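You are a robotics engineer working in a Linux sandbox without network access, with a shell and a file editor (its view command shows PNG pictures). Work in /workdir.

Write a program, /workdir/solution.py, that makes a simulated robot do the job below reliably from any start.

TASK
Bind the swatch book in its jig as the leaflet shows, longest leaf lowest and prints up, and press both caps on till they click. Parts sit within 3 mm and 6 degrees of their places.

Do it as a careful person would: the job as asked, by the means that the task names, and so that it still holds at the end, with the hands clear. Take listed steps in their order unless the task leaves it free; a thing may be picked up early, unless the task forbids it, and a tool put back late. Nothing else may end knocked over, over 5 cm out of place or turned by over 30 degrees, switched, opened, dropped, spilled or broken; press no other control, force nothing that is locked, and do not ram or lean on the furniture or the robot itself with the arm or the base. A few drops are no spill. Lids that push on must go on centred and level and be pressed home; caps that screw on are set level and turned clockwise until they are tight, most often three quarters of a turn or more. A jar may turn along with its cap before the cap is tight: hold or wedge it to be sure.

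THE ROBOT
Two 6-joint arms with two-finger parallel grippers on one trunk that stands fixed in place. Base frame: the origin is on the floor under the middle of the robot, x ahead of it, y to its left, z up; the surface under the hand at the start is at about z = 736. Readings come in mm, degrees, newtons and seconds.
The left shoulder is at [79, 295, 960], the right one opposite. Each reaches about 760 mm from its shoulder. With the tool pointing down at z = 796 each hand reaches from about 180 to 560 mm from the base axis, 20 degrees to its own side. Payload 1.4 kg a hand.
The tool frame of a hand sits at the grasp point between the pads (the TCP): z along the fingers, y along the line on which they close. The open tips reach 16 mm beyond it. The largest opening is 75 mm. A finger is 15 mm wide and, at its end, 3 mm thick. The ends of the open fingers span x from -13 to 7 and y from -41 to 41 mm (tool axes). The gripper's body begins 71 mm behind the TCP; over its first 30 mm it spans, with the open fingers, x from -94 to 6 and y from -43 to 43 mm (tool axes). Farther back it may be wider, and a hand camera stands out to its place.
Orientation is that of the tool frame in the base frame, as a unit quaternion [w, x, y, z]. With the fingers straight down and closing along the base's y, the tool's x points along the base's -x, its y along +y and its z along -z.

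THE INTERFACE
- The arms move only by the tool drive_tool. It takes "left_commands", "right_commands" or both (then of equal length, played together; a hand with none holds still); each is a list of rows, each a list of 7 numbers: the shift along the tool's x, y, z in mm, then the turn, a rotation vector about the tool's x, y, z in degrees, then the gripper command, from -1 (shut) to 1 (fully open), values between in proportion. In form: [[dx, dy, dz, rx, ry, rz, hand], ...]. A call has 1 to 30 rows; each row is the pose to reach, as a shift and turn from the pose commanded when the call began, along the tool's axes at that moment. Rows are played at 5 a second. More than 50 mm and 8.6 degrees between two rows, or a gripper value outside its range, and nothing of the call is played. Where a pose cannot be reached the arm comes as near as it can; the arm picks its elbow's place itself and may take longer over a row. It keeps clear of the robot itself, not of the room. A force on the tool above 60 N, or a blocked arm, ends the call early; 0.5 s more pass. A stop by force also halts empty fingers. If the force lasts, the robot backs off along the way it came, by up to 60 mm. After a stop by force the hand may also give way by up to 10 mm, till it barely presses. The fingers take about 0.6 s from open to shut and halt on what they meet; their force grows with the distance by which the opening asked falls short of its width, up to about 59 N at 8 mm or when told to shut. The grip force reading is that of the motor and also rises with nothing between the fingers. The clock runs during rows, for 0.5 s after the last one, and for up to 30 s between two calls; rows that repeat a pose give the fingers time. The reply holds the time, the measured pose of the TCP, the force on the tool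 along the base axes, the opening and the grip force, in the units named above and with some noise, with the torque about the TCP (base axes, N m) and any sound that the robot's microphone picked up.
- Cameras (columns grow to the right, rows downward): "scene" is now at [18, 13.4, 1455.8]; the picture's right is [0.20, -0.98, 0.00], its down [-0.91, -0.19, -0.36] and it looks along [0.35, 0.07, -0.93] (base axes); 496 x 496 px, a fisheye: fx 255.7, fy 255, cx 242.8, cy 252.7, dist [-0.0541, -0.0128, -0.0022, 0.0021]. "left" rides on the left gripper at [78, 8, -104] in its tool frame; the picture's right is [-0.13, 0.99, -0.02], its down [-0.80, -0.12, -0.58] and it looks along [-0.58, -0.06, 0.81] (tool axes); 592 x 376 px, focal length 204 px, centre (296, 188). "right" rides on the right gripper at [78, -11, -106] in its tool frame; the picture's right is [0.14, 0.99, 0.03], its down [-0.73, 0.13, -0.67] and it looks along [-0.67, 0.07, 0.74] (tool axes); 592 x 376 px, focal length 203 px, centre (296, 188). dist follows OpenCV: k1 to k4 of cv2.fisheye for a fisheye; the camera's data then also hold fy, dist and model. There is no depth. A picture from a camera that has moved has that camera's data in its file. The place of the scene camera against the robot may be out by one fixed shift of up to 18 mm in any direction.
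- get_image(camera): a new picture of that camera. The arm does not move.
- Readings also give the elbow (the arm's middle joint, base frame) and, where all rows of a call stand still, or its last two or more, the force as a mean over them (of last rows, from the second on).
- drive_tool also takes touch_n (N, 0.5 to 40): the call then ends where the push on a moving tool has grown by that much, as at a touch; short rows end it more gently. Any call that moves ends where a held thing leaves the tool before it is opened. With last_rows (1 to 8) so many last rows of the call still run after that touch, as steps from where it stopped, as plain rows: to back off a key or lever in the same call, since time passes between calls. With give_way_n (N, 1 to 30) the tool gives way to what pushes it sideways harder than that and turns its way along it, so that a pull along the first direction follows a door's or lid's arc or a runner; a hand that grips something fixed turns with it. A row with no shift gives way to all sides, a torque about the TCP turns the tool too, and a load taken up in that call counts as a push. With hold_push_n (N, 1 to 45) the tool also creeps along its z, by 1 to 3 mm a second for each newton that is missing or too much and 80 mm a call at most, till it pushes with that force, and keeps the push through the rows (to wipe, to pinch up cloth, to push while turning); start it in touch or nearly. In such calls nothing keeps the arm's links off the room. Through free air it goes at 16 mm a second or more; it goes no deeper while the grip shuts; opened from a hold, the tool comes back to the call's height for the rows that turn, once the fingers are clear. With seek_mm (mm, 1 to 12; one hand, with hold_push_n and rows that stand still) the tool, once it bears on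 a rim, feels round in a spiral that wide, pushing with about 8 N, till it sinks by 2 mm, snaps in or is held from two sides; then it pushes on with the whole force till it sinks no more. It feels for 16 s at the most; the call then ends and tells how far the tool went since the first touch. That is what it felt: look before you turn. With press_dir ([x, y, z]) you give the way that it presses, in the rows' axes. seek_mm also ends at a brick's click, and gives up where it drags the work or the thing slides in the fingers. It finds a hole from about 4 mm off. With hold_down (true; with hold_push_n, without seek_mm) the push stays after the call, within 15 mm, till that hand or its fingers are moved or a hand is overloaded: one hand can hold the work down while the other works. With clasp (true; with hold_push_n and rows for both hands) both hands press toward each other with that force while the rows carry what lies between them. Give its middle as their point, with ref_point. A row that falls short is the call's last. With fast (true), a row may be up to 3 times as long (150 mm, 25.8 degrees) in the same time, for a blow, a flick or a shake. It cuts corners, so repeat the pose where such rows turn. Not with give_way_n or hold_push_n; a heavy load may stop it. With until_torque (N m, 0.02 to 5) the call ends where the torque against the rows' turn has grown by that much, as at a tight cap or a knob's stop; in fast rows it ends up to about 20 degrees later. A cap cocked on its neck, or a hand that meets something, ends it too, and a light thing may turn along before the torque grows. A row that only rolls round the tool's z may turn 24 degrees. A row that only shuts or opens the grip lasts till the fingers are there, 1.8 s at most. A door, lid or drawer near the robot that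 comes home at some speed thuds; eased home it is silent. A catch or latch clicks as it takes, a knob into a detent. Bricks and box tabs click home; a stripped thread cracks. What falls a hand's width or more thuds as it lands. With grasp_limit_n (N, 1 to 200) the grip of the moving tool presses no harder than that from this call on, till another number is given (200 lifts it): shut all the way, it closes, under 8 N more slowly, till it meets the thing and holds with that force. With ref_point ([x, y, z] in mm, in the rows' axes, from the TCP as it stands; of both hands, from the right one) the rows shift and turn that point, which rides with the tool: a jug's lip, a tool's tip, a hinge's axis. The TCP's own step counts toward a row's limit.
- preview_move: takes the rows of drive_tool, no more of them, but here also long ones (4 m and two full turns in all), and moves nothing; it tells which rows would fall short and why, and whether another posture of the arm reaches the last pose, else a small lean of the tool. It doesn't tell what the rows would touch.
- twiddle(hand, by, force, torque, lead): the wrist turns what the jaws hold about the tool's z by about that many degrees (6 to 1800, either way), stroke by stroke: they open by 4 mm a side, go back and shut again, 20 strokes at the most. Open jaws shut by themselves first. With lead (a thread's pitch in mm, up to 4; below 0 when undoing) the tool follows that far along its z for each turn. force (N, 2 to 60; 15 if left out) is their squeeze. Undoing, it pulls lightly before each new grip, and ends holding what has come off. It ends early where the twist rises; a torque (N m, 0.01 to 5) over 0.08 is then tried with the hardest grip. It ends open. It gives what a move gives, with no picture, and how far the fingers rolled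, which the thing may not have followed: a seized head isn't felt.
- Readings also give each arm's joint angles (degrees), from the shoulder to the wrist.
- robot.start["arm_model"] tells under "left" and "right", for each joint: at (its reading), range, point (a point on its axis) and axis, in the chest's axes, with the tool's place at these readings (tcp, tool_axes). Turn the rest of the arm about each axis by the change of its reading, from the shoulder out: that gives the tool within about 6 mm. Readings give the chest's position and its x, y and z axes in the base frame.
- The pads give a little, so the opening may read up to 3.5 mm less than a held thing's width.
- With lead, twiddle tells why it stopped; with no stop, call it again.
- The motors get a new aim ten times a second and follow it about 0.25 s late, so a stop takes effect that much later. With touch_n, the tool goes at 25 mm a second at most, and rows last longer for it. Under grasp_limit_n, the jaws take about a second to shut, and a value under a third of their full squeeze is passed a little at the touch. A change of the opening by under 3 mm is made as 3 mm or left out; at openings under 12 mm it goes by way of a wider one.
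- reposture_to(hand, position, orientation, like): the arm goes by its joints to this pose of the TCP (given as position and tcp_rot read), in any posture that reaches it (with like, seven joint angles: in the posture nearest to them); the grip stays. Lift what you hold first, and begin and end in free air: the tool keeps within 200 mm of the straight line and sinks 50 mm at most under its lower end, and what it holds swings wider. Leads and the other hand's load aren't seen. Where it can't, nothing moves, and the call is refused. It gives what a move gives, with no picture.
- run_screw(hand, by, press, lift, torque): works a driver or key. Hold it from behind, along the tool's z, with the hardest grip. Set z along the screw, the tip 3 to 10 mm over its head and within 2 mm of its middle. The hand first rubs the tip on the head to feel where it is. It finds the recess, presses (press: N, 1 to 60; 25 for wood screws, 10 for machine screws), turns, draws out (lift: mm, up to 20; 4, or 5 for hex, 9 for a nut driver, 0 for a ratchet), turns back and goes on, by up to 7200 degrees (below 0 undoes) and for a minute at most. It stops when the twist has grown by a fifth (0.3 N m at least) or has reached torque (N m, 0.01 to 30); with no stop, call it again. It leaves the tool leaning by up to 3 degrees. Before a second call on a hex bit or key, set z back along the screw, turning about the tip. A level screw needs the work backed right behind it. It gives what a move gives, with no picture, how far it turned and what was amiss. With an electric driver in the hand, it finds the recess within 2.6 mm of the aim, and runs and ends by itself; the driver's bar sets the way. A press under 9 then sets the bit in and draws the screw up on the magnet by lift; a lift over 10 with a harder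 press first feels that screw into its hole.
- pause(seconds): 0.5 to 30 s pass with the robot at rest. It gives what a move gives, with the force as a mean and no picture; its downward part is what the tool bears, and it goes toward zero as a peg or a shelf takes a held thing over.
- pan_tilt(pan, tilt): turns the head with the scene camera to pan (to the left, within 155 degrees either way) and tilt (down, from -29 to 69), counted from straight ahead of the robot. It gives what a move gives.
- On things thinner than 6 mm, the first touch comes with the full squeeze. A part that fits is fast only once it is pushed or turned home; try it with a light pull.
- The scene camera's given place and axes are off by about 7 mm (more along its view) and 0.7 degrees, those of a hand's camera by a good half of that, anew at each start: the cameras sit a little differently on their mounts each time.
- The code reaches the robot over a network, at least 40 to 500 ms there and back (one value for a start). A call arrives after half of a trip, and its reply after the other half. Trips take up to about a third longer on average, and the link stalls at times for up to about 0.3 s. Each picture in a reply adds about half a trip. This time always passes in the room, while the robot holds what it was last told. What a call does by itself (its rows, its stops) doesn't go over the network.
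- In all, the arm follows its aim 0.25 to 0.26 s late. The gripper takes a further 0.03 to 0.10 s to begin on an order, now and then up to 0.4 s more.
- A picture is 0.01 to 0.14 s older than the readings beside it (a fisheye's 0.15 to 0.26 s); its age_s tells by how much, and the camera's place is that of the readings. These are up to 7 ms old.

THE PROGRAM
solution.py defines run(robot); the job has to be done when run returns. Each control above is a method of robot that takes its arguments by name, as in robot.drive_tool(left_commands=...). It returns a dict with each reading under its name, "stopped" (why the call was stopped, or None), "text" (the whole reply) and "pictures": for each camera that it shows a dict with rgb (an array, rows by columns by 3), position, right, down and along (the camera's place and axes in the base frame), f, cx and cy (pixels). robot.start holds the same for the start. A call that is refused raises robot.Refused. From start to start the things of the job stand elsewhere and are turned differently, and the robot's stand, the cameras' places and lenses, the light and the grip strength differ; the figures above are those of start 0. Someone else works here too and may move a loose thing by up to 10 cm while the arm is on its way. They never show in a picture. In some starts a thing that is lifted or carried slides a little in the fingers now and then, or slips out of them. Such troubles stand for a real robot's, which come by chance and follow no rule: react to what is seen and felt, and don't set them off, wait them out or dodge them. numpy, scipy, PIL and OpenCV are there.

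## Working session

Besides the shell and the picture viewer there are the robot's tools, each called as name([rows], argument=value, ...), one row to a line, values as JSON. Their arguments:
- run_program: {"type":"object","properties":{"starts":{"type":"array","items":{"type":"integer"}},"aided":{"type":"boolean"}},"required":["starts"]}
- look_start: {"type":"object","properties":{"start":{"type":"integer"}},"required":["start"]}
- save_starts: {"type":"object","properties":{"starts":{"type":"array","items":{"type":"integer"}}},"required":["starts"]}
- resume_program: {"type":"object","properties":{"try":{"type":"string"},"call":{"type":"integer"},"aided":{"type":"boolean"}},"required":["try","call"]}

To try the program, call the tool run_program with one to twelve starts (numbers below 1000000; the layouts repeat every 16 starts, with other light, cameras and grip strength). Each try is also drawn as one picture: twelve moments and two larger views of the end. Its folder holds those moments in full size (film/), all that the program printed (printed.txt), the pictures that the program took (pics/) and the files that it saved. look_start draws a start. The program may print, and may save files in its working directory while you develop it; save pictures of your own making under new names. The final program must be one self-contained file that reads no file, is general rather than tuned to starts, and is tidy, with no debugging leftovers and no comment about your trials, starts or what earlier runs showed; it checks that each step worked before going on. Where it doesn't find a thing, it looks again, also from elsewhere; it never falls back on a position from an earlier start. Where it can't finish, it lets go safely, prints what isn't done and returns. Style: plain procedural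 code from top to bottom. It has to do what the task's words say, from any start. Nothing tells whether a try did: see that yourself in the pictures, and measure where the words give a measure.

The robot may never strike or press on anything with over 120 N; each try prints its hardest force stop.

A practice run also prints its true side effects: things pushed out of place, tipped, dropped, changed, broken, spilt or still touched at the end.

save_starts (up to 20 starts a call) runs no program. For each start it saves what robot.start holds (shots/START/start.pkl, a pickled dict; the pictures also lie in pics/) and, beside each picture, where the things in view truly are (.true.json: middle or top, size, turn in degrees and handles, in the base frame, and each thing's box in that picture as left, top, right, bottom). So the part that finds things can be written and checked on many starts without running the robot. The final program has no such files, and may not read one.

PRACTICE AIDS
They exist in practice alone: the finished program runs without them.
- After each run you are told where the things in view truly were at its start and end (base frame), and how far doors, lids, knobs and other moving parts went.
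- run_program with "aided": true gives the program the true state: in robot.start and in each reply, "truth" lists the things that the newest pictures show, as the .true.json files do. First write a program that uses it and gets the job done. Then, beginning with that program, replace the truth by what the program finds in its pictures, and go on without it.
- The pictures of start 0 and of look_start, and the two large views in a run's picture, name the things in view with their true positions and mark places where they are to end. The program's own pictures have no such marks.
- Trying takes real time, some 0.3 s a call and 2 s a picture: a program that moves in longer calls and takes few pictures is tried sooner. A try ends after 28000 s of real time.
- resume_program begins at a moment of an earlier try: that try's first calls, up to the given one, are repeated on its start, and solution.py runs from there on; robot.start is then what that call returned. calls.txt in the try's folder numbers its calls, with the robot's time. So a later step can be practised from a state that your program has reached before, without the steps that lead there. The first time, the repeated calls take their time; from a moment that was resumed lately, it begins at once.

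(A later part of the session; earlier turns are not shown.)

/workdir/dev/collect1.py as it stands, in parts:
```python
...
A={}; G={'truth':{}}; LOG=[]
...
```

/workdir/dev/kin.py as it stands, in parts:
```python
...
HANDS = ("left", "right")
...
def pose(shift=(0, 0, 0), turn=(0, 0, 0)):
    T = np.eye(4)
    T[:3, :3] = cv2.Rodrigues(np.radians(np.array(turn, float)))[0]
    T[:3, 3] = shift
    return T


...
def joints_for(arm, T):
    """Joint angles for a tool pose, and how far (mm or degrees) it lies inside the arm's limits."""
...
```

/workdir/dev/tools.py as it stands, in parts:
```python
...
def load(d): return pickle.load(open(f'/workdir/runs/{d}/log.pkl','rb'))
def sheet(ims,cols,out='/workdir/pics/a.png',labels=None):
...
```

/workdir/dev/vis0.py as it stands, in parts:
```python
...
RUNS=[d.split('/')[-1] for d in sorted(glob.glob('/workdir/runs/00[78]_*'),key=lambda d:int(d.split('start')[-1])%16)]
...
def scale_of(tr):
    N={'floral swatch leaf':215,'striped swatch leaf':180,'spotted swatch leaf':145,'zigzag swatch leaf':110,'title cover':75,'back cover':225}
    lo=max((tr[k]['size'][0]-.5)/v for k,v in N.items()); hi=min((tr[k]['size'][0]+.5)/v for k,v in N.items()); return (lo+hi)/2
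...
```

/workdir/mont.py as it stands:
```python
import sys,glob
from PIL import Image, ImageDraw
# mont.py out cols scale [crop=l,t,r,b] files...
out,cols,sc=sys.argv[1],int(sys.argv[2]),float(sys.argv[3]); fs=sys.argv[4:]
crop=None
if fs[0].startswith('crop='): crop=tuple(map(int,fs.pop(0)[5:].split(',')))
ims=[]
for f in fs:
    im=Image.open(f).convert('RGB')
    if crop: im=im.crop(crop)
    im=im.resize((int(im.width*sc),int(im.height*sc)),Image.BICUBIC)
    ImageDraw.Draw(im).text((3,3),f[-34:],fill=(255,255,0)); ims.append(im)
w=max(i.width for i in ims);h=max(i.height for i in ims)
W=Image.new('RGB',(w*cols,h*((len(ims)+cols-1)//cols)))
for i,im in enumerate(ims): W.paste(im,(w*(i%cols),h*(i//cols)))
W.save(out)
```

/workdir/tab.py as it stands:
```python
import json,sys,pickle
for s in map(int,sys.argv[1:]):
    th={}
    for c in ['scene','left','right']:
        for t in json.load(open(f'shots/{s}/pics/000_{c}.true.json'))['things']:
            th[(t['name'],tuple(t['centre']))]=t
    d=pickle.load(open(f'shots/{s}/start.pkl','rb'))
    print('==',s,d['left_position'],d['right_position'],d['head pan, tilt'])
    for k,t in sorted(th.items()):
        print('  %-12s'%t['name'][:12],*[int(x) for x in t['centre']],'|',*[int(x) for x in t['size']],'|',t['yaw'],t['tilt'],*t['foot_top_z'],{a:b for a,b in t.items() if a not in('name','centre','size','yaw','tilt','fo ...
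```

```bash
cd /workdir && cat dev/vis.py && cat dev/things.py
```

```text
# ---------------------------------------------------------------- pictures

# Outline of a finger in the tool frame, y counted from its pad: the outer edge down to the tip, then the inner one.
FINGER = np.array([(6, 22.5, -50), (5.75, 7.35, -13.47), (5.52, 2.6, 13.86), (5.52, 0, 13.86), (-6.73, -0.39, 12.54),
                   (-44.8, 1.72, -30)])


def camera_pose(picture):
    T = pose(picture["position"])
    T[:3, :3] = Rotation.from_matrix(np.column_stack([picture[k] for k in ("right", "down", "along")])).as_matrix()
    return T


def pixels(view, points):
    """Where points of the camera's frame lie in its picture."""
    if "dist" in view:
        r = np.hypot(points[..., 0], points[..., 1]) + 1e-9
        t = np.arctan2(r, points[..., 2])
        gain = t * (1 + sum(k * t ** (2 * i + 2) for i, k in enumerate(view["dist"]))) / r
    else:
        gain = 1 / np.maximum(points[..., 2], 1)
    centre = np.array([view["cx"], view["cy"]]) - 0.5
    return points[..., :2] * gain[..., None] * [view["f"], view.get("fy", view["f"])] + centre


def sample(image, uv, how=cv2.INTER_CUBIC):
    uv = np.clip(uv, -9, 999).astype(np.float32)
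    return cv2.remap(image, uv[..., 0], uv[..., 1], how)


def ramp(value, zero, one):
    return np.clip((value - zero) / (one - zero), 0, 1)


def hide(mask, uv, margin=2):
    corners = [np.round(uv).astype(np.int32)]
    cv2.fillPoly(mask, corners, 0)
    cv2.polylines(mask, corners, True, 0, 2 * margin)


def beside_gripper(view, mount, width):
    """1 where a hand's camera sees past its own gripper."""
    mask = np.ones(view["rgb"].shape[:2], np.float32)
    finger = np.vstack([[(6, 25, -66), (6, 25, -54)], FINGER, [(-85, 2, -75)]]) + [0, width / 2, 0]
    body = [(6, -75, -62), (6, 75, -62), (6, 75, -105), (6, -75, -105)]
    for outline in (finger, finger * [1, -1, 1], body):
        hide(mask, pixels(view, put(inv(mount), outline)))
    return mask


def plane_pixels(view, x, y, z):
    """Pixels of points of the base frame, and which of them the view shows."""
    points = put(inv(view["pose"]), np.dstack([x, y, z + 0 * x]))
    uv = pixels(view, points)
    return uv, sample(view["clear"], uv, cv2.INTER_NEAREST) * (points[..., 2] > 30)


def table_colour(view, table):
    uv, seen = plane_pixels(view, *np.meshgrid(np.arange(240, 700, 6.0), np.arange(-600, 600, 6.0)), table)
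    rgb = sample(cv2.blur(view["rgb"], (3, 3)), uv)[seen > 0] + 1.0
    if len(rgb) < 200:
        rgb = view["rgb"][view["clear"] > 0] + 1.0
    pale = rgb.min(1) / rgb.max(1)
    rgb = rgb[pale >= min(0.62, np.median(pale))]
    return np.median(rgb[rgb.sum(1) >= 0.6 * np.percentile(rgb.sum(1), 90)], 0)


def likeness(view, kind):
    """How much (0 to 1) each pixel has this kind of colour."""
    hue, sat, val = cv2.split(cv2.cvtColor(cv2.GaussianBlur(view["colour"], (0, 0), 0.6), cv2.COLOR_RGB2HSV))
    if kind in HUES:
        middle, spread, least_sat, least_val = HUES[kind]
        off = abs((hue - middle + 180) % 360 - 180)
        return (ramp(off, spread + 4, spread - 4) * ramp(sat, 0.7 * least_sat, 1.3 * least_sat)
                * ramp(val, 0.8 * least_val, 1.2 * least_val))
    if kind == "dark":
        return ramp(val, 0.62, 0.48) * ramp(sat * val, 0.17, 0.1)
    if kind == "pale":
        return ramp(val, 0.55, 0.75) * ramp(sat, 0.25, 0.15)
    grey = view["colour"].min(2)
    paper = cv2.morphologyEx(cv2.blur(grey, (2, 2)), cv2.MORPH_CLOSE, np.ones((5, 5) if "dist" in view else (15, 15)))
    return ramp(grey / (paper + 0.01), 0.95, 0.7) * ramp(paper, 0.75, 0.95)


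# Hue, its spread, least saturation and least brightness, with the table taken as white.
HUES = {"purple": (266, 27, 0.22, 0.25), "teal": (183, 24, 0.22, 0.3), "red": (354, 21, 0.4, 0.4),
        "yellow": (52, 18, 0.42, 0.75), "wood": (28, 24, 0.2, 0.25)}


def match(view, boxes, z, xs, ys, headings, step=2.5, count=1):
    """Best (score, pose) of a flat thing at height z. A box is: kind of colour, x from, x to, y from, y to, weight."""
    x, y = np.meshgrid(np.arange(xs[0] - 150, xs[1] + 150, step), np.arange(ys[0] - 150, ys[1] + 150, step))
    uv, seen = plane_pixels(view, x, y, z)
    maps = {kind: (sample(likeness(view, kind), uv, cv2.INTER_LINEAR) * seen + 0.3 * (1 - seen)).astype(np.float32)
            for kind in {box[0] for box in boxes}}
    middle = (min(box[1] for box in boxes) + max(box[2] for box in boxes)) / 2
    n = int(max(np.hypot(abs(box[i] - middle), box[k]) for box in boxes for i in (1, 2) for k in (3, 4)) / step) + 1
    grid = np.dstack([*np.meshgrid(*[np.arange(-n, n + 1) * step] * 2), np.zeros((2 * n + 1,) * 2)])
    best, turn = np.full(x.shape, -9.0), np.zeros(x.shape)
    for heading in headings:
        u, v, _ = put(pose((middle, 0, 0), (0, 0, -heading)), grid).transpose(2, 0, 1)
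        kernels = dict.fromkeys(maps, 0)
        for kind, x0, x1, y0, y1, weight in boxes:
            inside = ramp(np.minimum(u - x0, x1 - u), -step / 2, step / 2)
            inside = inside * ramp(np.minimum(v - y0, y1 - v), -step / 2, step / 2)
            kernels[kind] = kernels[kind] + weight * inside / inside.sum()
        score = sum(cv2.filter2D(maps[kind], -1, kernels[kind]) for kind in maps)
        turn[score > best] = heading
        best = np.maximum(best, score)
    best[(x < xs[0]) | (x > xs[1]) | (y < ys[0]) | (y > ys[1])] = -9
    found = []
    for _ in range(count):
        i = np.unravel_index(best.argmax(), best.shape)
        found.append((best[i], pose((x[i], y[i], z), (0, 0, turn[i])) @ pose((-middle, 0, 0))))
        best[np.hypot(x - x[i], y - y[i]) < 25] = -9
    return found


def strokes(corners, length=6.0, trim=1.5):
    """A line through the corners, cut into short strokes (n x 2 x 3)."""
    parts = []
    for a, b in zip(np.array(corners, float), np.array(corners[1:], float)):
        span = norm(b - a)
        points = a + (b - a) * np.linspace(trim, span - trim, max(1, round(span / length)) + 1)[:, None] / span
        parts.append(np.stack([points[:-1], points[1:]], 1))
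    return np.concatenate(parts)


def oblong(x0, x1, half, z=0.0):
    return np.array([(x1, half, z), (x1, -half, z), (x0, -half, z), (x0, half, z), (x1, half, z)])


def ring(x, y, z, radius, count=12):
    t = np.linspace(2 * np.pi, 0, count + 1)
    return np.column_stack([x + radius * np.cos(t), y + radius * np.sin(t), z + 0 * t])


def find_edges(image, clear, ends, reach):
    """For strokes in a picture: the edge point near each, the stroke's outward normal, and the edge's contrast."""
    along = ends[:, 1] - ends[:, 0]
    normal = along[:, ::-1] * [1, -1] / (np.linalg.norm(along, axis=1)[:, None] + 1e-9)
    offsets = np.arange(-reach - 1, reach + 1.01, 0.25)
    line = ends[:, :1] + along[:, None] * np.linspace(0.1, 0.9, 5)[:, None]
    uv = (line[:, :, None] + normal[:, None, None] * offsets[:, None]).reshape(-1, len(offsets), 2)
    profile = sample(image, uv).reshape(len(ends), 5, len(offsets), -1).mean(1)
    seen = sample(clear, uv, cv2.INTER_NEAREST).reshape(len(ends), 5, -1).min(1)
    fall = profile[:, :-6] - profile[:, 6:]
    fall = fall[..., 0] if image.ndim == 2 else np.linalg.norm(fall, axis=2)
    before, here, after, offsets = fall[:, :-2], fall[:, 1:-1], fall[:, 2:], offsets[4:-4]
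    score = here * (here >= before) * (here > after) * seen[:, :-8] * seen[:, 8:] * (1 - 0.4 * (offsets / reach) ** 2)
    i = np.arange(len(ends)), score.argmax(1)
    shift = offsets[i[1]] + 0.125 * (before[i] - after[i]) / np.minimum(before[i] - 2 * here[i] + after[i], -1e-6)
    good = score[i] > 0
    return ends.mean(1) + normal * (shift * good)[:, None], normal, here[i] * good


def fit(view, outline, spread, image, reaches, start=None, clear=None, contrast=0.12):
    """Numbers x (near 0 by spread) that lay the strokes outline(x) on edges, and which strokes found theirs."""
    x = np.zeros(len(spread)) if start is None else start
    clear = view["clear"] if clear is None else clear
    for reach in reaches:
        point, normal, strength = find_edges(image, clear, pixels(view, outline(x)), reach)
        slack = 0.1 + 0.15 * reach

        def gaps(x):
            return ((pixels(view, outline(x)).mean(1) - point) * normal).sum(1)

        for width in (6 * slack, 3 * slack, 1.5 * slack):
            weight = ramp(strength, contrast / 2, 2 * contrast) / np.hypot(1, gaps(x) / width) / slack
            x = least_squares(lambda x: np.r_[gaps(x) * weight, x / spread], x, x_scale=spread, max_nfev=4).x
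    seen = sample(clear, pixels(view, outline(x)), cv2.INTER_NEAREST).min(1) > 0
    return x, np.where(seen, (abs(gaps(x)) < 2 * slack) & (strength > contrast), np.nan)


def find_spot(view, point, radius, reach):
    """Pixel and contrast of the bright round spot nearest to a point of the camera's frame (radius, reach in mm)."""
    size = view["f"] / point[2]
    grey = view["colour"].min(2)
    spots = cv2.GaussianBlur(grey, (0, 0), 0.45 * radius * size) - cv2.GaussianBlur(grey, (0, 0), 0.8 * radius * size)
    offsets = np.dstack(np.meshgrid(*[np.linspace(-reach, reach, 101) * size] * 2))
    uv = pixels(view, point) + offsets
    value = sample(spots, uv) * sample(view["clear"], uv, cv2.INTER_NEAREST)
    i = np.unravel_index((value * (np.linalg.norm(offsets, axis=2) < reach * size)).argmax(), value.shape)
    return uv[i], value[i]


def rim(T, edges, depth):
    """The top edges of a slab at T in the camera's frame; where a side face shows, its lower edge instead."""
    along = edges[:, 1] - edges[:, 0]
    to_camera = inv(T)[:3, 3] - edges[:, 0]
    shows = along[:, 0] * to_camera[:, 1] > along[:, 1] * to_camera[:, 0]
    return edges - shows[:, None, None] * depth * UP
# ---------------------------------------------------------------- what the things look like

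# The leaves in binding order: length, colour of the print. A leaf's frame lies on its upper face midway between the
# holes, x toward the head. These are the measures at size 1; the size of the set is measured against the jig.
LEAVES = {"floral leaf": (215, "purple"), "striped leaf": (180, "teal"), "spotted leaf": (145, "red"),
          "zigzag leaf": (110, "yellow"), "title cover": (75, None)}
HEAD, HALF, THICK, HOLE_Y, HOLE_R = 13.0, 27.0, 3.9, 14.0, 3.5


def leaf_boxes(name, size):
    length, colour = LEAVES[name]
    tail = HEAD - length
    holes = [("ink", -3, 3, y - 3, y + 3, 0.12) for y in (-HOLE_Y, HOLE_Y)]
    if colour:
        boxes = [(colour, tail, -HEAD, -HALF, HALF, 1.2), (colour, tail, HEAD, HALF + 1, HALF + 10, -0.4),
                 (colour, tail, HEAD, -HALF - 10, -HALF - 1, -0.4), (colour, tail - 10, tail, -HALF, HALF, -0.2),
                 (colour, -HEAD, HEAD, -HALF, HALF, -0.2), ("pale", -HEAD, HEAD, -HALF, HALF, 0.1)]
    else:
        boxes = [("pale", tail, HEAD, -HALF, HALF, 0.5), ("pale", tail, HEAD, HALF + 1, HALF + 9, -0.15),
                 ("pale", tail, HEAD, -HALF - 9, -HALF - 1, -0.15), ("purple", tail - 1, tail + 4, -HALF, HALF, 0.5),
                 ("purple", tail + 6, -19, -14, -6, 0.5), ("purple", tail + 6, HEAD, -3, HALF, -1),
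                 ("ink", tail + 6, -19, -13, -7, 0.3), ("ink", tail + 6, -19, 2, 7, 0.2),
                 ("ink", tail + 8, -8, 11, 23, -0.4), ("ink", -11, 10, -8, 8, -0.3)]
    return [(kind, *(size * v for v in box), weight) for kind, *box, weight in boxes + holes]


def hole_strokes(size):
    return size * np.concatenate([strokes(ring(0, y, 0, HOLE_R)[::-1], trim=0) for y in (HOLE_Y, -HOLE_Y)])


def leaf_strokes(name, size, T):
    """The edges of a leaf at T in the camera's frame; the rims of the holes come last."""
    length, colour = LEAVES[name]
    line = -HEAD if colour else HEAD - length + 2.7
    outline = rim(T, size * strokes(oblong(HEAD - length, HEAD, HALF)), size * THICK)
    plain = (outline[:, 0, 2] == 0) | (outline[:, 0, 0] != outline[:, 1, 0])
    return np.concatenate([outline[plain], size * strokes([(line, HALF, 0), (line, -HALF, 0)]), hole_strokes(size)])


def fit_pose(view, T, edges, spread, image, reaches, start=None, **options):
    """Refine a thing's pose in the camera's frame. T is what is expected, give or take spread (mm and degrees)."""
    step = np.eye(4) if start is None else inv(T) @ start
    x, found = fit(view, lambda x: put(T @ pose(x[:3], x[3:]), edges), np.array(spread, float), image, reaches,
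                   np.r_[step[:3, 3], turn_of(step)], **options)
    return T @ pose(x[:3], x[3:]), found


def share(found, least=10):
    return np.nansum(found) / max(least, np.isfinite(found).sum())


def onto_holes(view, size, T, reach):
    """T (camera's frame) slid along the leaf to where two dark holes stand in plain paper."""
    grey = cv2.GaussianBlur(view["colour"].min(2), (0, 0), 1) * view["clear"]
    shifts = np.array([(x, y, 0) for x in np.arange(-reach, reach + 0.1) for y in range(-3, 4)])
    depths = []
    for y in (HOLE_Y, -HOLE_Y):
        points = size * np.vstack([ring(0, y, 0, 2.2, 5), ring(0, y, 0, 6.5), ring(0, y, 0, 9)])
        values = sample(grey, pixels(view, put(T, shifts[:, None] + points)))
        depths.append(np.sort(values[:, 6:], 1)[:, 2] - values[:, :5].mean(1))
    return T @ pose(shifts[(np.min(depths, 0) + 0.3 * np.max(depths, 0)).argmax()])


def fit_leaf(view, name, size, guess, spread, reaches):
    """Pose of a leaf in the camera's frame, and how well (0 to 1) its outline and holes fit."""
    length, colour = LEAVES[name]
    grey = view["colour"].min(2)
    if colour:
        image = cv2.morphologyEx(likeness(view, colour), cv2.MORPH_CLOSE, np.ones((5, 5)))
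    else:
        image = cv2.morphologyEx(view["colour"][..., 2], cv2.MORPH_CLOSE, np.ones((5, 5)))
    image = cv2.GaussianBlur(image, (0, 0), 1)
    face = size * strokes(oblong(HEAD - length, -HEAD if colour else HEAD, HALF), 13)
    T = guess
    for reach in reaches:
        edges = np.where(face[:, :1, :1] + face[:, 1:, :1] == -2 * size * HEAD, face, rim(T, face, size * THICK))
        T = fit_pose(view, guess, edges, spread, image, [reach], T, contrast=0.12 if colour else 0.05)[0]
        T = onto_holes(view, size, T, 4 * reach)
    T = fit_pose(view, T, hole_strokes(size), (2, 1, 0.1, 0.1, 0.1, 0.1), grey, [4], contrast=0.08)[0]
    T, found = fit_pose(view, guess, leaf_strokes(name, size, T), spread, view["colour"], (3, 2, 1.5), T, contrast=0.08)
    return T, 0.6 * share(found[:-24], 20) + 0.4 * share(found[-24:], 24)


def spot_leaf(view, name, size, near, radius):
    """Pose (base frame) and fit of a leaf that lies within radius of a place, as a hand's camera sees it."""
    x, y, z = near
    score, T = match(view, leaf_boxes(name, size), z, (x - radius, x + radius), (y - radius, y + radius),
                     range(0, 360, 5), 2.0)[0]
    if score < 0.45:
        return T, 0
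    length, colour = LEAVES[name]
    about = pose((-size * (length if colour else length - 2 * HEAD), 0, 0), (0, 0, 180))
    fits = [fit_leaf(view, name, size, inv(view["pose"]) @ guess, (20, 20, 15, 15, 15, 8), (12, 8, 4, 3))
            for guess in (T, T @ about)]
    T, quality = max(fits, key=lambda f: f[1])
    return view["pose"] @ T, quality
```

```bash
cd /workdir && cat dev/vt.py dev/tools.py dev/t_leaf.py dev/cal_fing.py; cat dev/collect1.py | tail -80
```

```text
from kin import *
from tools import *
exec(open('/workdir/dev/vis.py').read())
exec(open('/workdir/dev/things.py').read())
from vis0 import draw,RUNS,scale_of,table_of
MO=pickle.load(open('/workdir/dev/mounts.pkl','rb'))
def mkview(d,e):
    v=dict(e['pic']); h=e['cam']
    if h=='scene': v['pose']=camera_pose(v); v['clear']=np.ones(v['rgb'].shape[:2],np.float32)
    else: v['pose']=e['read'][h]@MO[d,h]; v['clear']=beside_gripper(v,MO[d,h],e['r'][h+'_grip_width'])
    v['clear'][[0,1,-2,-1]]=0; v['clear'][:,[0,1,-2,-1]]=0
    v['colour']=(v['rgb']/table_colour(v,740)).astype(np.float32); return v
import pickle,glob,numpy as np,cv2
np.set_printoptions(precision=2, suppress=True, linewidth=170)
def load(d): return pickle.load(open(f'/workdir/runs/{d}/log.pkl','rb'))
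def sheet(ims,cols,out='/workdir/pics/a.png',labels=None):
    h=max(i.shape[0] for i in ims);w=max(i.shape[1] for i in ims)
    W=np.zeros((h*((len(ims)+cols-1)//cols),w*cols,3),np.uint8)
    for k,i in enumerate(ims):
        i=np.ascontiguousarray(np.clip(i,0,255).astype(np.uint8))
        if i.ndim==2: i=np.dstack([i]*3)
        if labels:
            cv2.putText(i,str(labels[k]),(3,13),0,.45,(0,0,0),3);cv2.putText(i,str(labels[k]),(3,13),0,.45,(255,255,0),1)
        W[h*(k//cols):h*(k//cols)+i.shape[0],w*(k%cols):w*(k%cols)+i.shape[1]]=i
    cv2.imwrite(out,W[...,::-1])
def zoom(im,box,k): return cv2.resize(im[box[1]:box[3],box[0]:box[2]],None,fx=k,fy=k,interpolation=cv2.INTER_CUBIC)
from vt import *
from multiprocessing import Pool
cv2.setNumThreads(1)
def one(d):
    D=load(d); tr=D['truth']; s=scale_of(tr); tb=table_of(tr); R=[]
    for e in D['log']:
        if e['tag'][:-3] not in tr: continue
        t=tr[e['tag'][:-3]]; name=t['name'].replace(' swatch',''); v=mkview(d,e)
        T,q=spot_leaf(v,name,s,(*t['centre'][:2],tb+22),110)
        c=put(T,[s*(13-LEAVES[name][0]/2),0,-2])
        R.append(dict(d=d,e=e,v=v,T=T,q=q,s=s,name=name,err=np.r_[c-t['centre'],(heading_of(T)-t['yaw'])%360-180,np.degrees(np.arccos(T[2,2])),t['tilt']]))
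    return R
with Pool(2) as p: R=sum(p.map(one,RUNS),[])
pickle.dump(R,open('/tmp/lv.pkl','wb'))
for n in LEAVES: print(n,np.percentile([r['q'] for r in R if r['name']==n],[0,10,50,100]))
for a,b in zip(R[::2],R[1::2]):
    D=inv(a['T'])@b['T']
    if min(a['q'],b['q'])<.6 or norm(turn_of(D))>2.5 or norm(D[:3,3])>5: print(a['d'][9:],a['name'],np.round([a['q'],b['q']],2),b['err'],D[:3,3],turn_of(D))
I=[];L=[]
for r in sorted(R,key=lambda r:r['q'])[:12]:
    v=r['v']; A=inv(v['pose'])@r['T']
    I.append(draw(zoom(v['rgb'],(190,0,410,200),2),pixels(v,put(A,leaf_strokes(r['name'],r['s'],A))),2,org=(190,0)));L.append(r['d'][4:]+' %.2f'%r['q'])
sheet(I,4,labels=L)
from vis0 import *
from scipy.sparse import lil_matrix
# shape: kink y,z ; top y,z ; tip half ; heel x,y ; back x,y ; front x kink, top
S0=np.array([6.5,-14.5,21,0,1.7,-5,-1,-43,0,7,7,0,10.,7,12.])
def fingers(S,w):
    ky,kz,ty,w0,th,hx,hy,bx,by,kx,tx,iy,hz,x0,z0=S; tz=-50; w=w if w>1 else w0; iy=0
    outer=[(tx,ty,tz),(kx,ky,kz),(x0,th,z0)]; inner=[(x0,iy,z0),(hx,hy,hz),(bx,by,-30)]
    E=[strokes(outer,8,trim=2),strokes([outer[-1],inner[0]],1,trim=.4)]
    if w>30: E+=[strokes(inner[:2],3,trim=2),strokes(inner[1:],8,trim=3)]
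    E=np.concatenate(E)+[0,w/2,0]
    return np.concatenate([E[:,::-1],E*[1,-1,1]])
C=[]
for d in RUNS:
    lg=load(d)['log']
    for h in HANDS:
        es=[e for e in lg if e['cam']==h and e['tag']!='fingers']
        op=[e for e in es if e['tag']!='shut']; sh=[e for e in es if e['tag']=='shut']
        Ms=[inv(e['read'][h])@cam_pose(e['pic']) for e in es]
        M=pose(np.median([m[:3,3] for m in Ms],0),np.median([turn_of(m) for m in Ms],0))
        V=[(np.median([e['pic']['rgb'].mean(2) for e in op],0).astype(np.float32),75.)]+[(e['pic']['rgb'].mean(2).astype(np.float32),0.) for e in sh]
        C.append(dict(d=d,h=h,M=M,V=V,pic=op[0]['pic'],x=np.zeros(6)))
def ends(c,x,S,w): return pixels(c['pic'],put(inv(pose(x[:3])@c['M']@pose(turn=x[3:])),fingers(S,w)))
SG=np.array([3,2,4,.3,.3,.3]); S=S0.copy()
def res(c,x,S): return np.concatenate([((ends(c,x,S,w).mean(1)-p)*n).sum(1)*(g>8)/.3 for (im,w),(p,n,g) in zip(c['V'],c['m'])]+[x/SG])
for it,reach in enumerate((14,8,4,3,2,2,2)):
    for c in C:
        c['m']=[find_edges(-im,ends(c,c['x'],S,w),reach) for im,w in c['V']]
        c['x']=least_squares(lambda x:res(c,x,S),c['x'],loss='soft_l1',f_scale=2).x
    if it>=2:
        ns=[len(res(c,c['x'],S)) for c in C]; sp=lil_matrix((sum(ns)+len(S),len(S)+6*len(C))); sp[:,:len(S)]=1; o=0
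        for i,n in enumerate(ns): sp[o:o+n,len(S)+6*i:len(S)+6*i+6]=1; o+=n
        f=lambda v:np.concatenate([res(c,v[len(S0)+6*i:][:6],v[:len(S0)]) for i,c in enumerate(C)]+[(v[:len(S0)]-S0)/10])
        r=least_squares(f,np.concatenate([S]+[c['x'] for c in C]),jac_sparsity=sp,loss='soft_l1',f_scale=2,max_nfev=25,x_scale='jac',tr_options=dict(atol=1e-10,btol=1e-10))
        S=r.x[:len(S0)]
        for i,c in enumerate(C): c['x']=r.x[len(S0)+6*i:][:6]
        print(S,np.median(abs(r.fun))*.3,r.cost)
X=np.array([c['x'] for c in C]); print(X.mean(0),X.std(0),abs(X).max(0))
pickle.dump({(c['d'],c['h']):pose(c['x'][:3])@c['M']@pose(turn=c['x'][3:]) for c in C},open('mounts.pkl','wb'))
#(c,c['x'],S)[:56]*.3 for c in C]); print(R.mean(0),R.std(0).mean())
I=[]
for c in C[2:5]:
    for im,w in c['V']: I.append(draw(np.dstack([zoom(im,(150,110,440,310),2).clip(0,255).astype(np.uint8)]*3).copy(),ends(c,c['x'],S,w),2,org=(150,110)))
sheet(I,2)
def play(h,Ts,**kw):
    a=A[h]
    for i in range(0,len(Ts),30):
        rel=[inv(a['aim'])@T for T in Ts[i:i+30]]
        r=G['robot'].drive_tool(**{h+'_commands':[[*map(float,D[:3,3]),*map(float,turn_of(D)),float(a['g'])] for D in rel]},**kw)
        a['aim']=Ts[i:i+30][-1]; note(r)
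        if r['stopped']: print('STOP',r['text'])
    return r
def go(h,T,hold=0,**kw):
    a=A[h]; q0=joints_for(a,a['aim'])[0]; q1,room=joints_for(a,T)
    assert room>0
    n=1
    while True:
        Ts=[forward(a,q0+(q1-q0)*k/n) for k in range(n+1)]
        D=[inv(x)@y for x,y in zip(Ts,Ts[1:])]
        if max(norm(d[:3,3]) for d in D)<45 and max(norm(turn_of(d)) for d in D)<8: break
        n+=1
    return play(h,Ts[1:]+[Ts[-1]]*hold,**kw)
def down(p,hd): return pose(p,(0,0,hd))@pose(turn=(180,0,0))
def leaned(h,p,hd):
    a=A[h]; az=np.arctan2(p[1]-a['base'][1],p[0]-a['base'][0]); ax=np.array([np.sin(az),-np.cos(az),0])
    for l in range(0,60,2):
        T=pose(p,ax*l)@down((0,0,0),hd)
        if joints_for(a,T)[1]>3: return T,l
    return None,99
def shot(c,tag=''):
    r=G['robot'].get_image(camera=c); note(r)
    LOG.append(dict(tag=tag,cam=c,pic=r['pictures'][c],r={k:v for k,v in G['r'].items() if k not in('pictures','truth','arm_model')},read={h:A[h]['read'] for h in HANDS},aim={h:A[h]['aim'] for h in HANDS}))
def dump(): pickle.dump(dict(log=LOG,truth=G['truth'],arms=A),open('log.pkl','wb')); print(' '*3000)
def park(h): go(h,down([200,500*SIDE[h],960],180+55*SIDE[h]))
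def view(h,p,hd,tag,fwd=0):
    p=np.array(p,float)
    for dh in (0,10,-10,20,-20,30,-30,45,-45,60,-60):
        T,l=leaned(h,p+fwd*np.array([np.cos(np.radians(hd+dh)),np.sin(np.radians(hd+dh)),0]),hd+dh)
        if T is not None: break
    else: print('no reach',h,tag); return
    q=joints_for(A[h],A[h]['aim'])[0]
    if norm((T[:3,3]-A[h]['aim'][:3,3])[:2])>60 and min(T[2,3],A[h]['aim'][2,3])<850:
        U,_=leaned(h,np.r_[A[h]['aim'][:2,3],max(860,A[h]['aim'][2,3])],heading_of(A[h]['aim']))
        if U is not None: go(h,U)
        U,_=leaned(h,np.r_[T[:2,3],max(860,T[2,3])],hd+dh)
        if U is not None: go(h,U)
    go(h,T,hold=4); print(h,tag,'lean',l,'dh',dh); shot(h,tag)
def run(robot):
    init(robot)
    for h in HANDS: park(h)
    note(robot.pan_tilt(pan=0,tilt=60)); shot('scene','park')
    go('left',down([330,120,950],150),hold=4); shot('left','high')
    tr=G['truth']; b=tr['back cover']; c=np.array(b['centre']); z=b['foot_top_z'][1]; hd=b['yaw']+180
    print(b)
    def jig(h):
        view(h,[*c[:2],z+110],hd,'jig hi',50); view(h,[*c[:2],z+35],hd,'jig lo',45)
        e=c+95*np.array([np.cos(np.radians(hd)),np.sin(np.radians(hd)),0])
        view(h,[*e[:2],z+50],hd+75,'jig side',-30)
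    def leaf(h,n):
        t=tr[n]; hd=(t['yaw']+180)%360
        view(h,np.array(t['centre'])+[0,0,110],hd,n+' hi',t['size'][0]/2-50)
        view(h,np.array(t['centre'])+[0,0,55],hd,n+' lo',t['size'][0]/2-60)
    jig('left')
    for n in ('floral swatch leaf','spotted swatch leaf','zigzag swatch leaf'): leaf('left',n)
    go('left',down([300,300,900],180))
    A['left']['g']=-1; play('left',[A['left']['aim']]*5); shot('left','shut'); A['left']['g']=1
    park('left')
    go('right',down([380,-250,950],180),hold=4); shot('right','high')
    jig('right')
    for n in ('striped swatch leaf','title cover'): leaf('right',n)
    for k in [k for k in tr if k[0]=='cap']:
        p=np.array(tr[k]['centre']); az=np.degrees(np.arctan2(p[1]+300,p[0]-60))
        view('right',p+[0,0,75],180+az,'cap',10)
    A['right']['g']=-1; play('right',[A['right']['aim']]*5); shot('right','shut')
    if c[0]<395:
        A['right']['g']=1
        U,_=leaned('right',np.r_[A['right']['aim'][:2,3],900],180); go('right',U)
        go('left',down([330,60,920],180))
        go('right',down([330,-120,880],270)@pose(turn=(0,-40,0)))
        go('right',down([330,-40,880],270)@pose(turn=(0,-55,0)),hold=3); shot('right','fingers')
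        go('left',down([330,60,850],180),hold=3); shot('right','fingers')
        go('left',down([330,60,850],90),hold=3); shot('right','fingers')
        A['left']['g']=-1; play('left',[A['left']['aim']]*5); shot('right','fingers')
    dump()
```

```bash
cd /workdir && python3 mont.py pics/a.png 2 1.4 start0/pics/000_scene.png start0/pics/000_left.png && cat dev/vis0.py && python3 tab.py 0
```

```text
from kin import *
from tools import *
def cam_pose(pic):
    T=pose(pic['position']); T[:3,:3]=Rotation.from_matrix(np.column_stack([pic['right'],pic['down'],pic['along']])).as_matrix(); return T
def pixels(pic,P):
    P=np.asarray(P,float)
    if 'dist' in pic:
        r=np.hypot(P[...,0],P[...,1])+1e-9; t=np.arctan2(r,P[...,2]); k=pic['dist']
        s=t*(1+k[0]*t**2+k[1]*t**4+k[2]*t**6+k[3]*t**8)/r
    else: s=1/np.maximum(P[...,2],1)
    return P[...,:2]*s[...,None]*[pic['f'],pic.get('fy',pic['f'])]+[pic['cx']-.5,pic['cy']-.5]
def sample(img,uv):
    uv=np.asarray(uv,np.float32)
    return cv2.remap(img,uv[...,0],uv[...,1],cv2.INTER_CUBIC,borderMode=cv2.BORDER_REPLICATE)
RUNS=[d.split('/')[-1] for d in sorted(glob.glob('/workdir/runs/00[78]_*'),key=lambda d:int(d.split('start')[-1])%16)]
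def strokes(corners,step=5.,closed=False,trim=0.):
    c=np.array(corners,float); out=[]
    for a,b in zip(c,np.roll(c,-1,0) if closed else c[1:]):
        L=norm(b-a); n=step if isinstance(step,int) else max(1,round(L/step))
        t=np.linspace(trim/L,1-trim/L,n+1)[:,None]; p=a+(b-a)*t; out.append(np.stack([p[:-1],p[1:]],1))
    return np.concatenate(out)
def find_edges(img,ends,reach):
    d=ends[:,1]-ends[:,0]; n=np.stack([d[:,1],-d[:,0]],1)/(np.linalg.norm(d,axis=1)[:,None]+1e-9)
    off=np.arange(-reach-1,reach+1.01,.25)
    al=ends[:,:1]+d[:,None]*np.linspace(.1,.9,5)[None,:,None]
    uv=al[:,:,None]+n[:,None,None]*off[None,None,:,None]
    prof=sample(img,uv.reshape(-1,len(off),2)).reshape(len(ends),5,len(off),-1).mean(1)
    g=prof[:,:-6]-prof[:,6:]; g=g[...,0] if g.shape[-1]==1 else np.linalg.norm(g,axis=-1)
    off=off[4:-4]; c=g[:,1:-1]; peak=(c>=g[:,:-2])&(c>g[:,2:])
    sc=np.where(peak,c,0)*(1-.4*(off/reach)**2); k=sc.argmax(1); i=np.arange(len(k))
    a,b,c=g[i,k],g[i,k+1],g[i,k+2]
    s=off[k]+.125*(a-c)/np.minimum(a-2*b+c,-1e-9)
    mid=ends.mean(1); pt=mid+n*s[:,None]
    inside=((ends>2)&(ends<np.array(img.shape[1::-1])-3)).all((1,2))
    ok=inside&(sc[i,k]>0)
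    return np.where(ok[:,None],pt,mid),n,np.where(ok,b,0)
def draw(im,ends,k=1,col=(0,255,0),org=(0,0)):
    for a,b in ((ends-org+.5)*k-.5)*16: cv2.line(im,tuple(a.astype(int).tolist()),tuple(b.astype(int).tolist()),col,1,cv2.LINE_AA,4)
    return im
def balanced(pic,C,table):
    x,y=np.meshgrid(np.arange(260,640,8.),np.arange(-520,520,8.))
    P=put(inv(C),np.dstack([x,y,table+0*x])); uv=pixels(pic,P); h,w=pic['rgb'].shape[:2]
    ok=(P[...,2]>50)&(uv>0).all(-1)&(uv<[w-1,h-1]).all(-1)
    c=sample(cv2.blur(pic['rgb'],(3,3)),uv)[ok].astype(float)+1
    c=c[(c.min(1)>.62*c.max(1))]; c=c[c.sum(1)>.6*np.percentile(c.sum(1),90)]
    return (pic['rgb']/np.median(c,0)).astype(np.float32)
def scale_of(tr):
    N={'floral swatch leaf':215,'striped swatch leaf':180,'spotted swatch leaf':145,'zigzag swatch leaf':110,'title cover':75,'back cover':225}
    lo=max((tr[k]['size'][0]-.5)/v for k,v in N.items()); hi=min((tr[k]['size'][0]+.5)/v for k,v in N.items()); return (lo+hi)/2
def table_of(tr): return tr['long leaf rest']['foot_top_z'][0]
== 0 [325.3, 227.5, 981.2] [267.0, -44.0, 956.5] [11.8, 68.8]
  back cover   381 73 764 | 242 65 36 | -93.0 0 746.0 782.0 
  floral swatc 366 336 757 | 232 58 4 | -69.0 0 755.0 759.0 
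  leaflet      716 136 864 | 406 186 257 | -108.0 0 736.0 993.0 
  long leaf re 405 381 745 | 80 274 19 | -20.0 0 736.0 755.0 
  post cap     290 -21 744 | 17 17 15 | -54.0 0 736.0 751.0 
  post cap     566 -248 744 | 17 17 15 | 26.0 0 736.0 751.0 
  short leaf r 377 -206 746 | 84 193 20 | -83.0 0 736.0 756.0 
  spotted swat 452 369 753 | 156 58 4 | -70.0 12 736.0 770.0 
  striped swat 312 -208 758 | 194 58 4 | 80.0 0 756.0 760.0 
  title cover  419 -199 758 | 81 58 4 | 99.0 0 756.0 760.0 
  zigzag swatc 281 303 741 | 119 58 4 | -69.0 5 736.0 745.0 
```

View /workdir/pics/a.png

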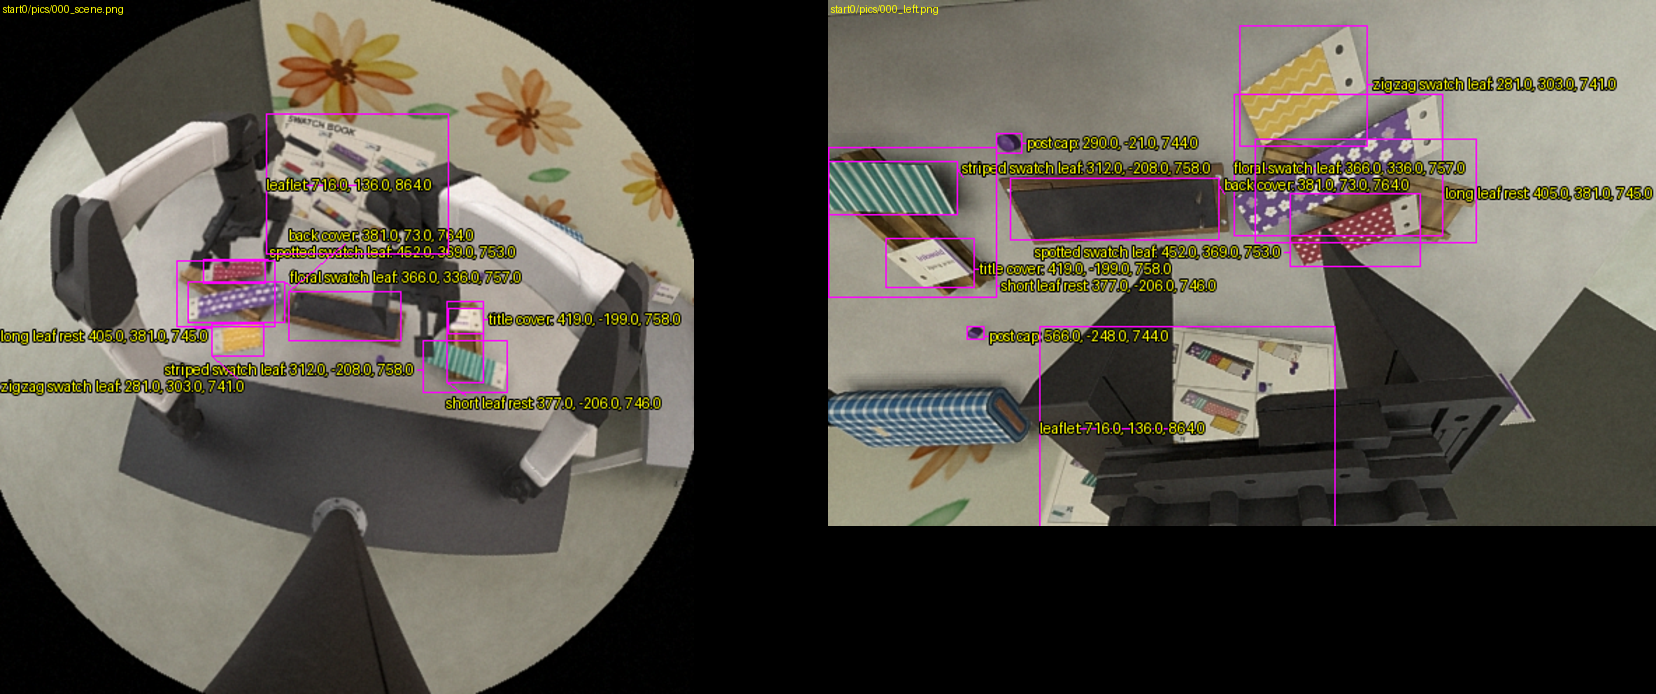

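```bash
cd /workdir && cat tab.py && cat > dev/reach.py <<'E'
from kin import *
import pickle,json,glob
def truth(s):
    T={}
    for f in glob.glob(f'/workdir/shots/{s}/pics/*.true.json')+glob.glob(f'/workdir/shots/{s}/*.true.json'):
        j=json.load(open(f))
        for t in (j if isinstance(j,list) else j['things']): T[t['name']]=t
    return T
from vis0 import RUNS,load,scale_of
def grasp(back,pitch,rev,roll=0):
    return pose((-back,0,-5),(roll,0,0))@pose(turn=(0,0,180*rev))@pose(turn=(180,0,0))@pose(turn=(0,pitch,0))@pose((0,0,-14))
if __name__=='__main__':
  print(grasp(40,15,0))
  for d in RUNS:
    D=load(d); tr=D['truth']; A=D['arms']; s=scale_of(tr)
    b=tr['back cover']; J=pose((*b['centre'][:2],b['foot_top_z'][0]+10),(0,0,b['yaw']+180))@pose((96*s,0,0))
    print(d)
    for n in ('floral swatch leaf','striped swatch leaf','spotted swatch leaf','zigzag swatch leaf','title cover'):
        t=tr[n]; L=pose(t['centre'],(0,0,t['yaw']+180))@pose((t['size'][0]/2-13*s,0,2))
        o=[]
        for h in HANDS:
            for rev in (0,1):
                ok=[p for p in range(-30,36,5) if min(joints_for(A[h],pose((0,0,z))@X@grasp(40,p,rev))[1] for X in (L,J) for z in (0,45))>2]
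                if ok: o.append(f'{h[0]}{"FR"[rev]} {ok[0]}..{ok[-1]}')
        print('   ',n[:7],o,end='')
    print()
E
cd dev && python3 reach.py
```

```text
import json,sys,pickle
for s in map(int,sys.argv[1:]):
    th={}
    for c in ['scene','left','right']:
        for t in json.load(open(f'shots/{s}/pics/000_{c}.true.json'))['things']:
            th[(t['name'],tuple(t['centre']))]=t
    d=pickle.load(open(f'shots/{s}/start.pkl','rb'))
    print('==',s,d['left_position'],d['right_position'],d['head pan, tilt'])
    for k,t in sorted(th.items()):
        print('  %-12s'%t['name'][:12],*[int(x) for x in t['centre']],'|',*[int(x) for x in t['size']],'|',t['yaw'],t['tilt'],*t['foot_top_z'],{a:b for a,b in t.items() if a not in('name','centre','size','yaw','tilt','foot_top_z','box')} or '')
[[  0.97   0.     0.26 -43.62]
 [  0.    -1.    -0.     0.  ]
 [  0.26   0.    -0.97   8.52]
 [  0.     0.     0.     1.  ]]
007_start0
    floral  ['lF -30..35', 'lR -15..35']    striped []    spotted ['lF -30..35', 'lR -15..35']    zigzag  ['lF -30..35', 'lR -15..35']    title c ['rR -30..-20']
008_start1
    floral  ['lF -30..25', 'lR -5..35']    striped []    spotted ['lF -30..25', 'lR -5..35']    zigzag  ['lF -30..25', 'lR -5..35']    title c []
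008_start18
    floral  ['lF -5..35', 'lR -5..35']    striped []    spotted ['lF -25..35', 'lR -5..35']    zigzag  ['lF -5..35', 'lR -5..35']    title c []
008_start3
    floral  ['lF 10..35', 'lR -10..35']    striped []    spotted ['lF -15..35', 'lR -10..30']    zigzag  ['lR -10..35']    title c []
008_start4
    floral  ['lF -30..0', 'lR 0..35']    striped ['rR -30..-25']    spotted []    zigzag  ['lF -30..0', 'lR 0..35']    title c ['rR -30..-25']
008_start5
    floral  ['lF 0..30', 'lR 10..35']    striped ['rR -20..-10']    spotted ['lF -20..30', 'lR 10..35']    zigzag  ['lR 10..35']    title c ['rR -30..-10']
008_start6
    floral  ['lF 0..25', 'lR 0..30']    striped ['rR -30..-30']    spotted ['lF -20..25', 'lR 0..20']    zigzag  ['lR 0..35']    title c ['rR -30..-30']
007_start7
    floral  ['lF -30..0']    striped ['rR -30..10']    spotted ['lF -30..0']    zigzag  ['lF -30..0', 'rR -30..-15']    title c ['rF 25..35', 'rR -30..10']
008_start8
    floral  ['lF -30..-10']    striped ['rF 15..35', 'rR -30..-5']    spotted []    zigzag  ['lF -30..-10']    title c ['rF 15..35', 'rR -30..-5']
008_start9
    floral  ['lF -30..25', 'lR 20..35']    striped ['rR -30..-10']    spotted ['lF -30..25', 'lR 20..35']    zigzag  ['lF -30..25', 'lR 25..35']    title c ['rR -20..-10']
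008_start10
    floral  ['lF -25..20', 'lR 5..35']    striped ['rR -20..5']    spotted ['lF -30..20', 'lR 5..35']    zigzag  ['lF -10..20', 'lR 5..35']    title c ['rR -25..5']
008_start11
    floral  ['lF -30..0', 'lR -20..35']    striped ['rR -30..-25']    spotted ['lF -30..-5', 'lR -15..35']    zigzag  ['lF -30..0', 'lR -20..35']    title c []
008_start12
    floral  ['lF -30..15', 'lR -20..35']    striped ['rR -30..-30']    spotted []    zigzag  ['lF -30..15', 'lR -20..35']    title c ['rR -30..-30']
007_start13
    floral  ['lF -30..-15', 'lR 0..35']    striped []    spotted []    zigzag  ['lF -30..-15']    title c []
008_start14
    floral  ['lF -30..5', 'lR -5..35']    striped ['rR -30..-20']    spotted ['lF -30..5', 'lR -5..35']    zigzag  ['lF -30..5']    title c ['rR -30..-20']
007_start15
    floral  ['lR 20..35']    striped ['rF 5..35', 'rR -30..-20']    spotted ['lR 20..35']    zigzag  ['rF 25..35']    title c ['rF 5..35', 'rR -30..-20']
```

```bash
cd /workdir/dev && cat cal_jig.py cal_jig3.py cal_kin.py; python3 - <<'E'
from vt import *
I=[];L=[]
for d in (RUNS[1],RUNS[11],RUNS[7]):
    for e in load(d)['log']:
        if e['tag'] in('jig lo','jig side') and e['cam']=='left' or e['tag']=='jig hi' and e['cam']=='right': I.append(e['pic']['rgb'][:280,40:550]); L.append(d+e['cam']+e['tag'])
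sheet(I,3,labels=L)
E
```

```text
from vt import *
from scipy.sparse import lil_matrix
JIG=[('dark',-105,105,-27,27,1),('dark',-138,138,-46,46,-.7),('wood',-138,138,33,46,.5),('wood',-138,138,-46,-33,.5),('wood',122,138,-46,46,.25),('wood',-138,-122,-46,46,.25)]
V=[]
for d in RUNS:
    D=load(d); tr=D['truth']; b=tr['back cover']; s=scale_of(tr); tb=table_of(tr); hc=(4 if s>1.015 else 0)+4*s
    for e in D['log']:
        if e['tag'][:3]!='jig': continue
        v=mkview(d,e); c=b['centre']
        sc,T=match(v,JIG,tb+8,(c[0]-50,c[0]+50),(c[1]-50,c[1]+50),b['yaw']+180+np.arange(-12,13,3))[0]
        A=inv(v['pose'])@T; E=strokes(oblong(-137.5,137.5,46),8); F=strokes(oblong(-112.5*s,112.5*s,30*s,hc),8)[:,::-1]
        out=lambda x:put(A@pose(x[:3],x[3:]),np.concatenate([E,F]))
        sp=np.array([20,20,20,5,5,5.])
        x,ok=fit(v,out,sp,cv2.GaussianBlur(likeness(v,'wood'),(0,0),1),(14,8,4,2))
        V.append(dict(d=d,e=e,v=v,s=s,hc=hc,T=A@pose(x[:3],x[3:]),ok=np.nanmean(ok),W=pose([c[0],c[1],tb+6],(0,0,b['yaw']+180))))
print(np.array([v['ok'] for v in V]))
pickle.dump(V,open('/tmp/jv.pkl','wb'))
I=[]
for w in V[::11]:
    v=w['v'];s=w['s']; E=np.concatenate([strokes(oblong(-137.5,137.5,46),8),strokes(oblong(-112.5*s,112.5*s,30*s,w['hc']),8)]+[strokes(ring(97*s,y*s,w['hc']+30*s,3),trim=0) for y in(-15,15)])
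    I.append(draw(zoom(v['rgb'],(130,0,460,250),1.6),pixels(v,put(w['T'],E)),1.6,org=(130,0)))
sheet(I,3)
from vt import *
V=pickle.load(open('/tmp/jv2.pkl','rb'))
B0=strokes(oblong(-133.4,133.4,45.5),8,3)
# screws
out=[]
for w in V:
    if w['e']['tag']!='jig hi': continue
    v=w['v']
    for sx,sy in((1,1),(1,-1)):
        x,ok=fit(v,lambda x:put(w['Tb'],strokes(ring(sx*(125+x[0]),sy*(30+x[1]),.5,4+x[2]),trim=0)),np.array([3,3,1.]),v['colour'].min(2),(4,2,1.5))
        if np.nansum(ok)>10: out.append(x+[125,30,4])
print('screws',np.median(out,0),np.std(out,0),len(out))
for d in RUNS:
    W=[w for w in V if w['d']==d]; P=[]
    for k in range(2):
        A=np.zeros((3,3));b=np.zeros(3);rs=[]
        for w in W:
            if w['sc'][k]<.1 : continue
            C=inv(w['Tb']); v=w['v']; r=C[:3,:3]@np.r_[(w['sp'][k]-[295.5,187.5])/v['f'],1]; r/=norm(r)
            if r[2]>-.93: continue
            Q=np.eye(3)-np.outer(r,r); A+=Q;b+=Q@C[:3,3]; rs.append((Q,C[:3,3]))
        if len(rs)<3: break
        p=np.linalg.solve(A,b); P.append(np.r_[p,max(norm(Q@(p-c)) for Q,c in rs)])
    else: s=W[0]['s']; print(d[9:],'%.3f'%s,(P[0]+P[1])/2,'gap/s %.2f'%(norm(P[0][:2]-P[1][:2])/s),'h %.1f'%((P[0][2]+P[1][2])/2-34*s))
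lg=pickle.load(open('/workdir/runs/005_start2/log.pkl','rb'))
JIG=[('dark',-105,105,-27,27,1),('dark',-138,138,-46,46,-.7),('wood',-138,138,33,46,.5),('wood',-138,138,-46,-33,.5),('wood',122,138,-46,46,.25),('wood',-138,-122,-46,46,.25)]
T=None;rows=[]
for e in lg:
    v=dict(e['r']['pictures']['left']); v['pose']=camera_pose(v); q=e['prev']['left_tcp_rot']; Tt=pose(e['prev']['left_position']); Tt[:3,:3]=Rotation.from_quat([*q[1:],q[0]]).as_matrix()
    v['clear']=cv2.erode(beside_gripper(v,inv(Tt)@v['pose'],75),np.ones((21,21))); v['clear'][:2]=0; v['colour']=(v['rgb']/table_colour(v,740)).astype(np.float32)
    first=T is None
    if first: T=match(v,JIG,745,(320,420),(70,170),97+np.arange(-12,13,3))[0][1]
    A=inv(v['pose'])@T; E=np.concatenate([B0,strokes(oblong(-113.7,113.7,30.2,5),8,3)[:,::-1]]); out=lambda x:put(A@pose(x[:3],x[3:]),E); sp=np.array([20,20,20,5,5,5.])
    x,ok=fit(v,out,sp,cv2.GaussianBlur(likeness(v,'wood'),(0,0),1),(14,8,4,2) if first else (4,)); x,ok=fit(v,out,sp,v['colour'],(2,1.5),x)
    if first: T=T@pose(x[:3],x[3:]); x*=0
    rows.append((e['tag'],np.r_[put(pose(x[:3],x[3:]),[96,0,34])-[96,0,34],x[3:]]))
for t,r in rows:
    if t[0]!='j' or t.split()[1] in('4','0','-2'): print(t,r)
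from vt import *
V=pickle.load(open('/tmp/jv2.pkl','rb')); Lf=pickle.load(open('/tmp/lv.pkl','rb'))
AR=[]
for d in RUNS:
    D=load(d); tr=D['truth']
    for h in HANDS:
        a=D['arms'][h]; obs=[]
        for w in V:
            if w['d']==d and w['e']['cam']==h: obs.append((joints_for(a,w['e']['read'][h])[0],MO[d,h]@w['Tc'],w['W']@pose((0,0,w['hc']+1)),np.array([1,1,1,.3,.3,.4])))
        for r in Lf:
            if r['d']==d and r['e']['cam']==h and r['q']>.7 and r['err'][-1]==0:
                t=tr[r['e']['tag'][:-3]]; obs.append((joints_for(a,r['e']['read'][h])[0],inv(r['e']['read'][h])@r['T']@pose((r['s']*(13-LEAVES[r['name']][0]/2),0,-2)),pose(t['centre'],(0,0,t['yaw']+180)),np.array([1,1,1.5,.8,.8,.4])))
        def res(x):
            o=[]
            for q,X,W,sg in obs:
                P=forward(a,q+x[:6])@X; o.append(np.r_[(P-W)[:3,3],turn_of(P@inv(W))])
            return np.array(o)
        sg=np.array([o[3] for o in obs]); x=least_squares(lambda x:np.r_[(res(x)/sg).ravel(),x/3],np.zeros(6)).x
        AR.append(res(x))
        if h=='left': print(d[9:],h,x,'before',np.sqrt((res(0*x)**2).mean(0)).round(1),'after',np.sqrt((res(x)**2).mean(0)).round(1))
AR=np.concatenate(AR); print(AR.mean(0),AR.std(0))
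```

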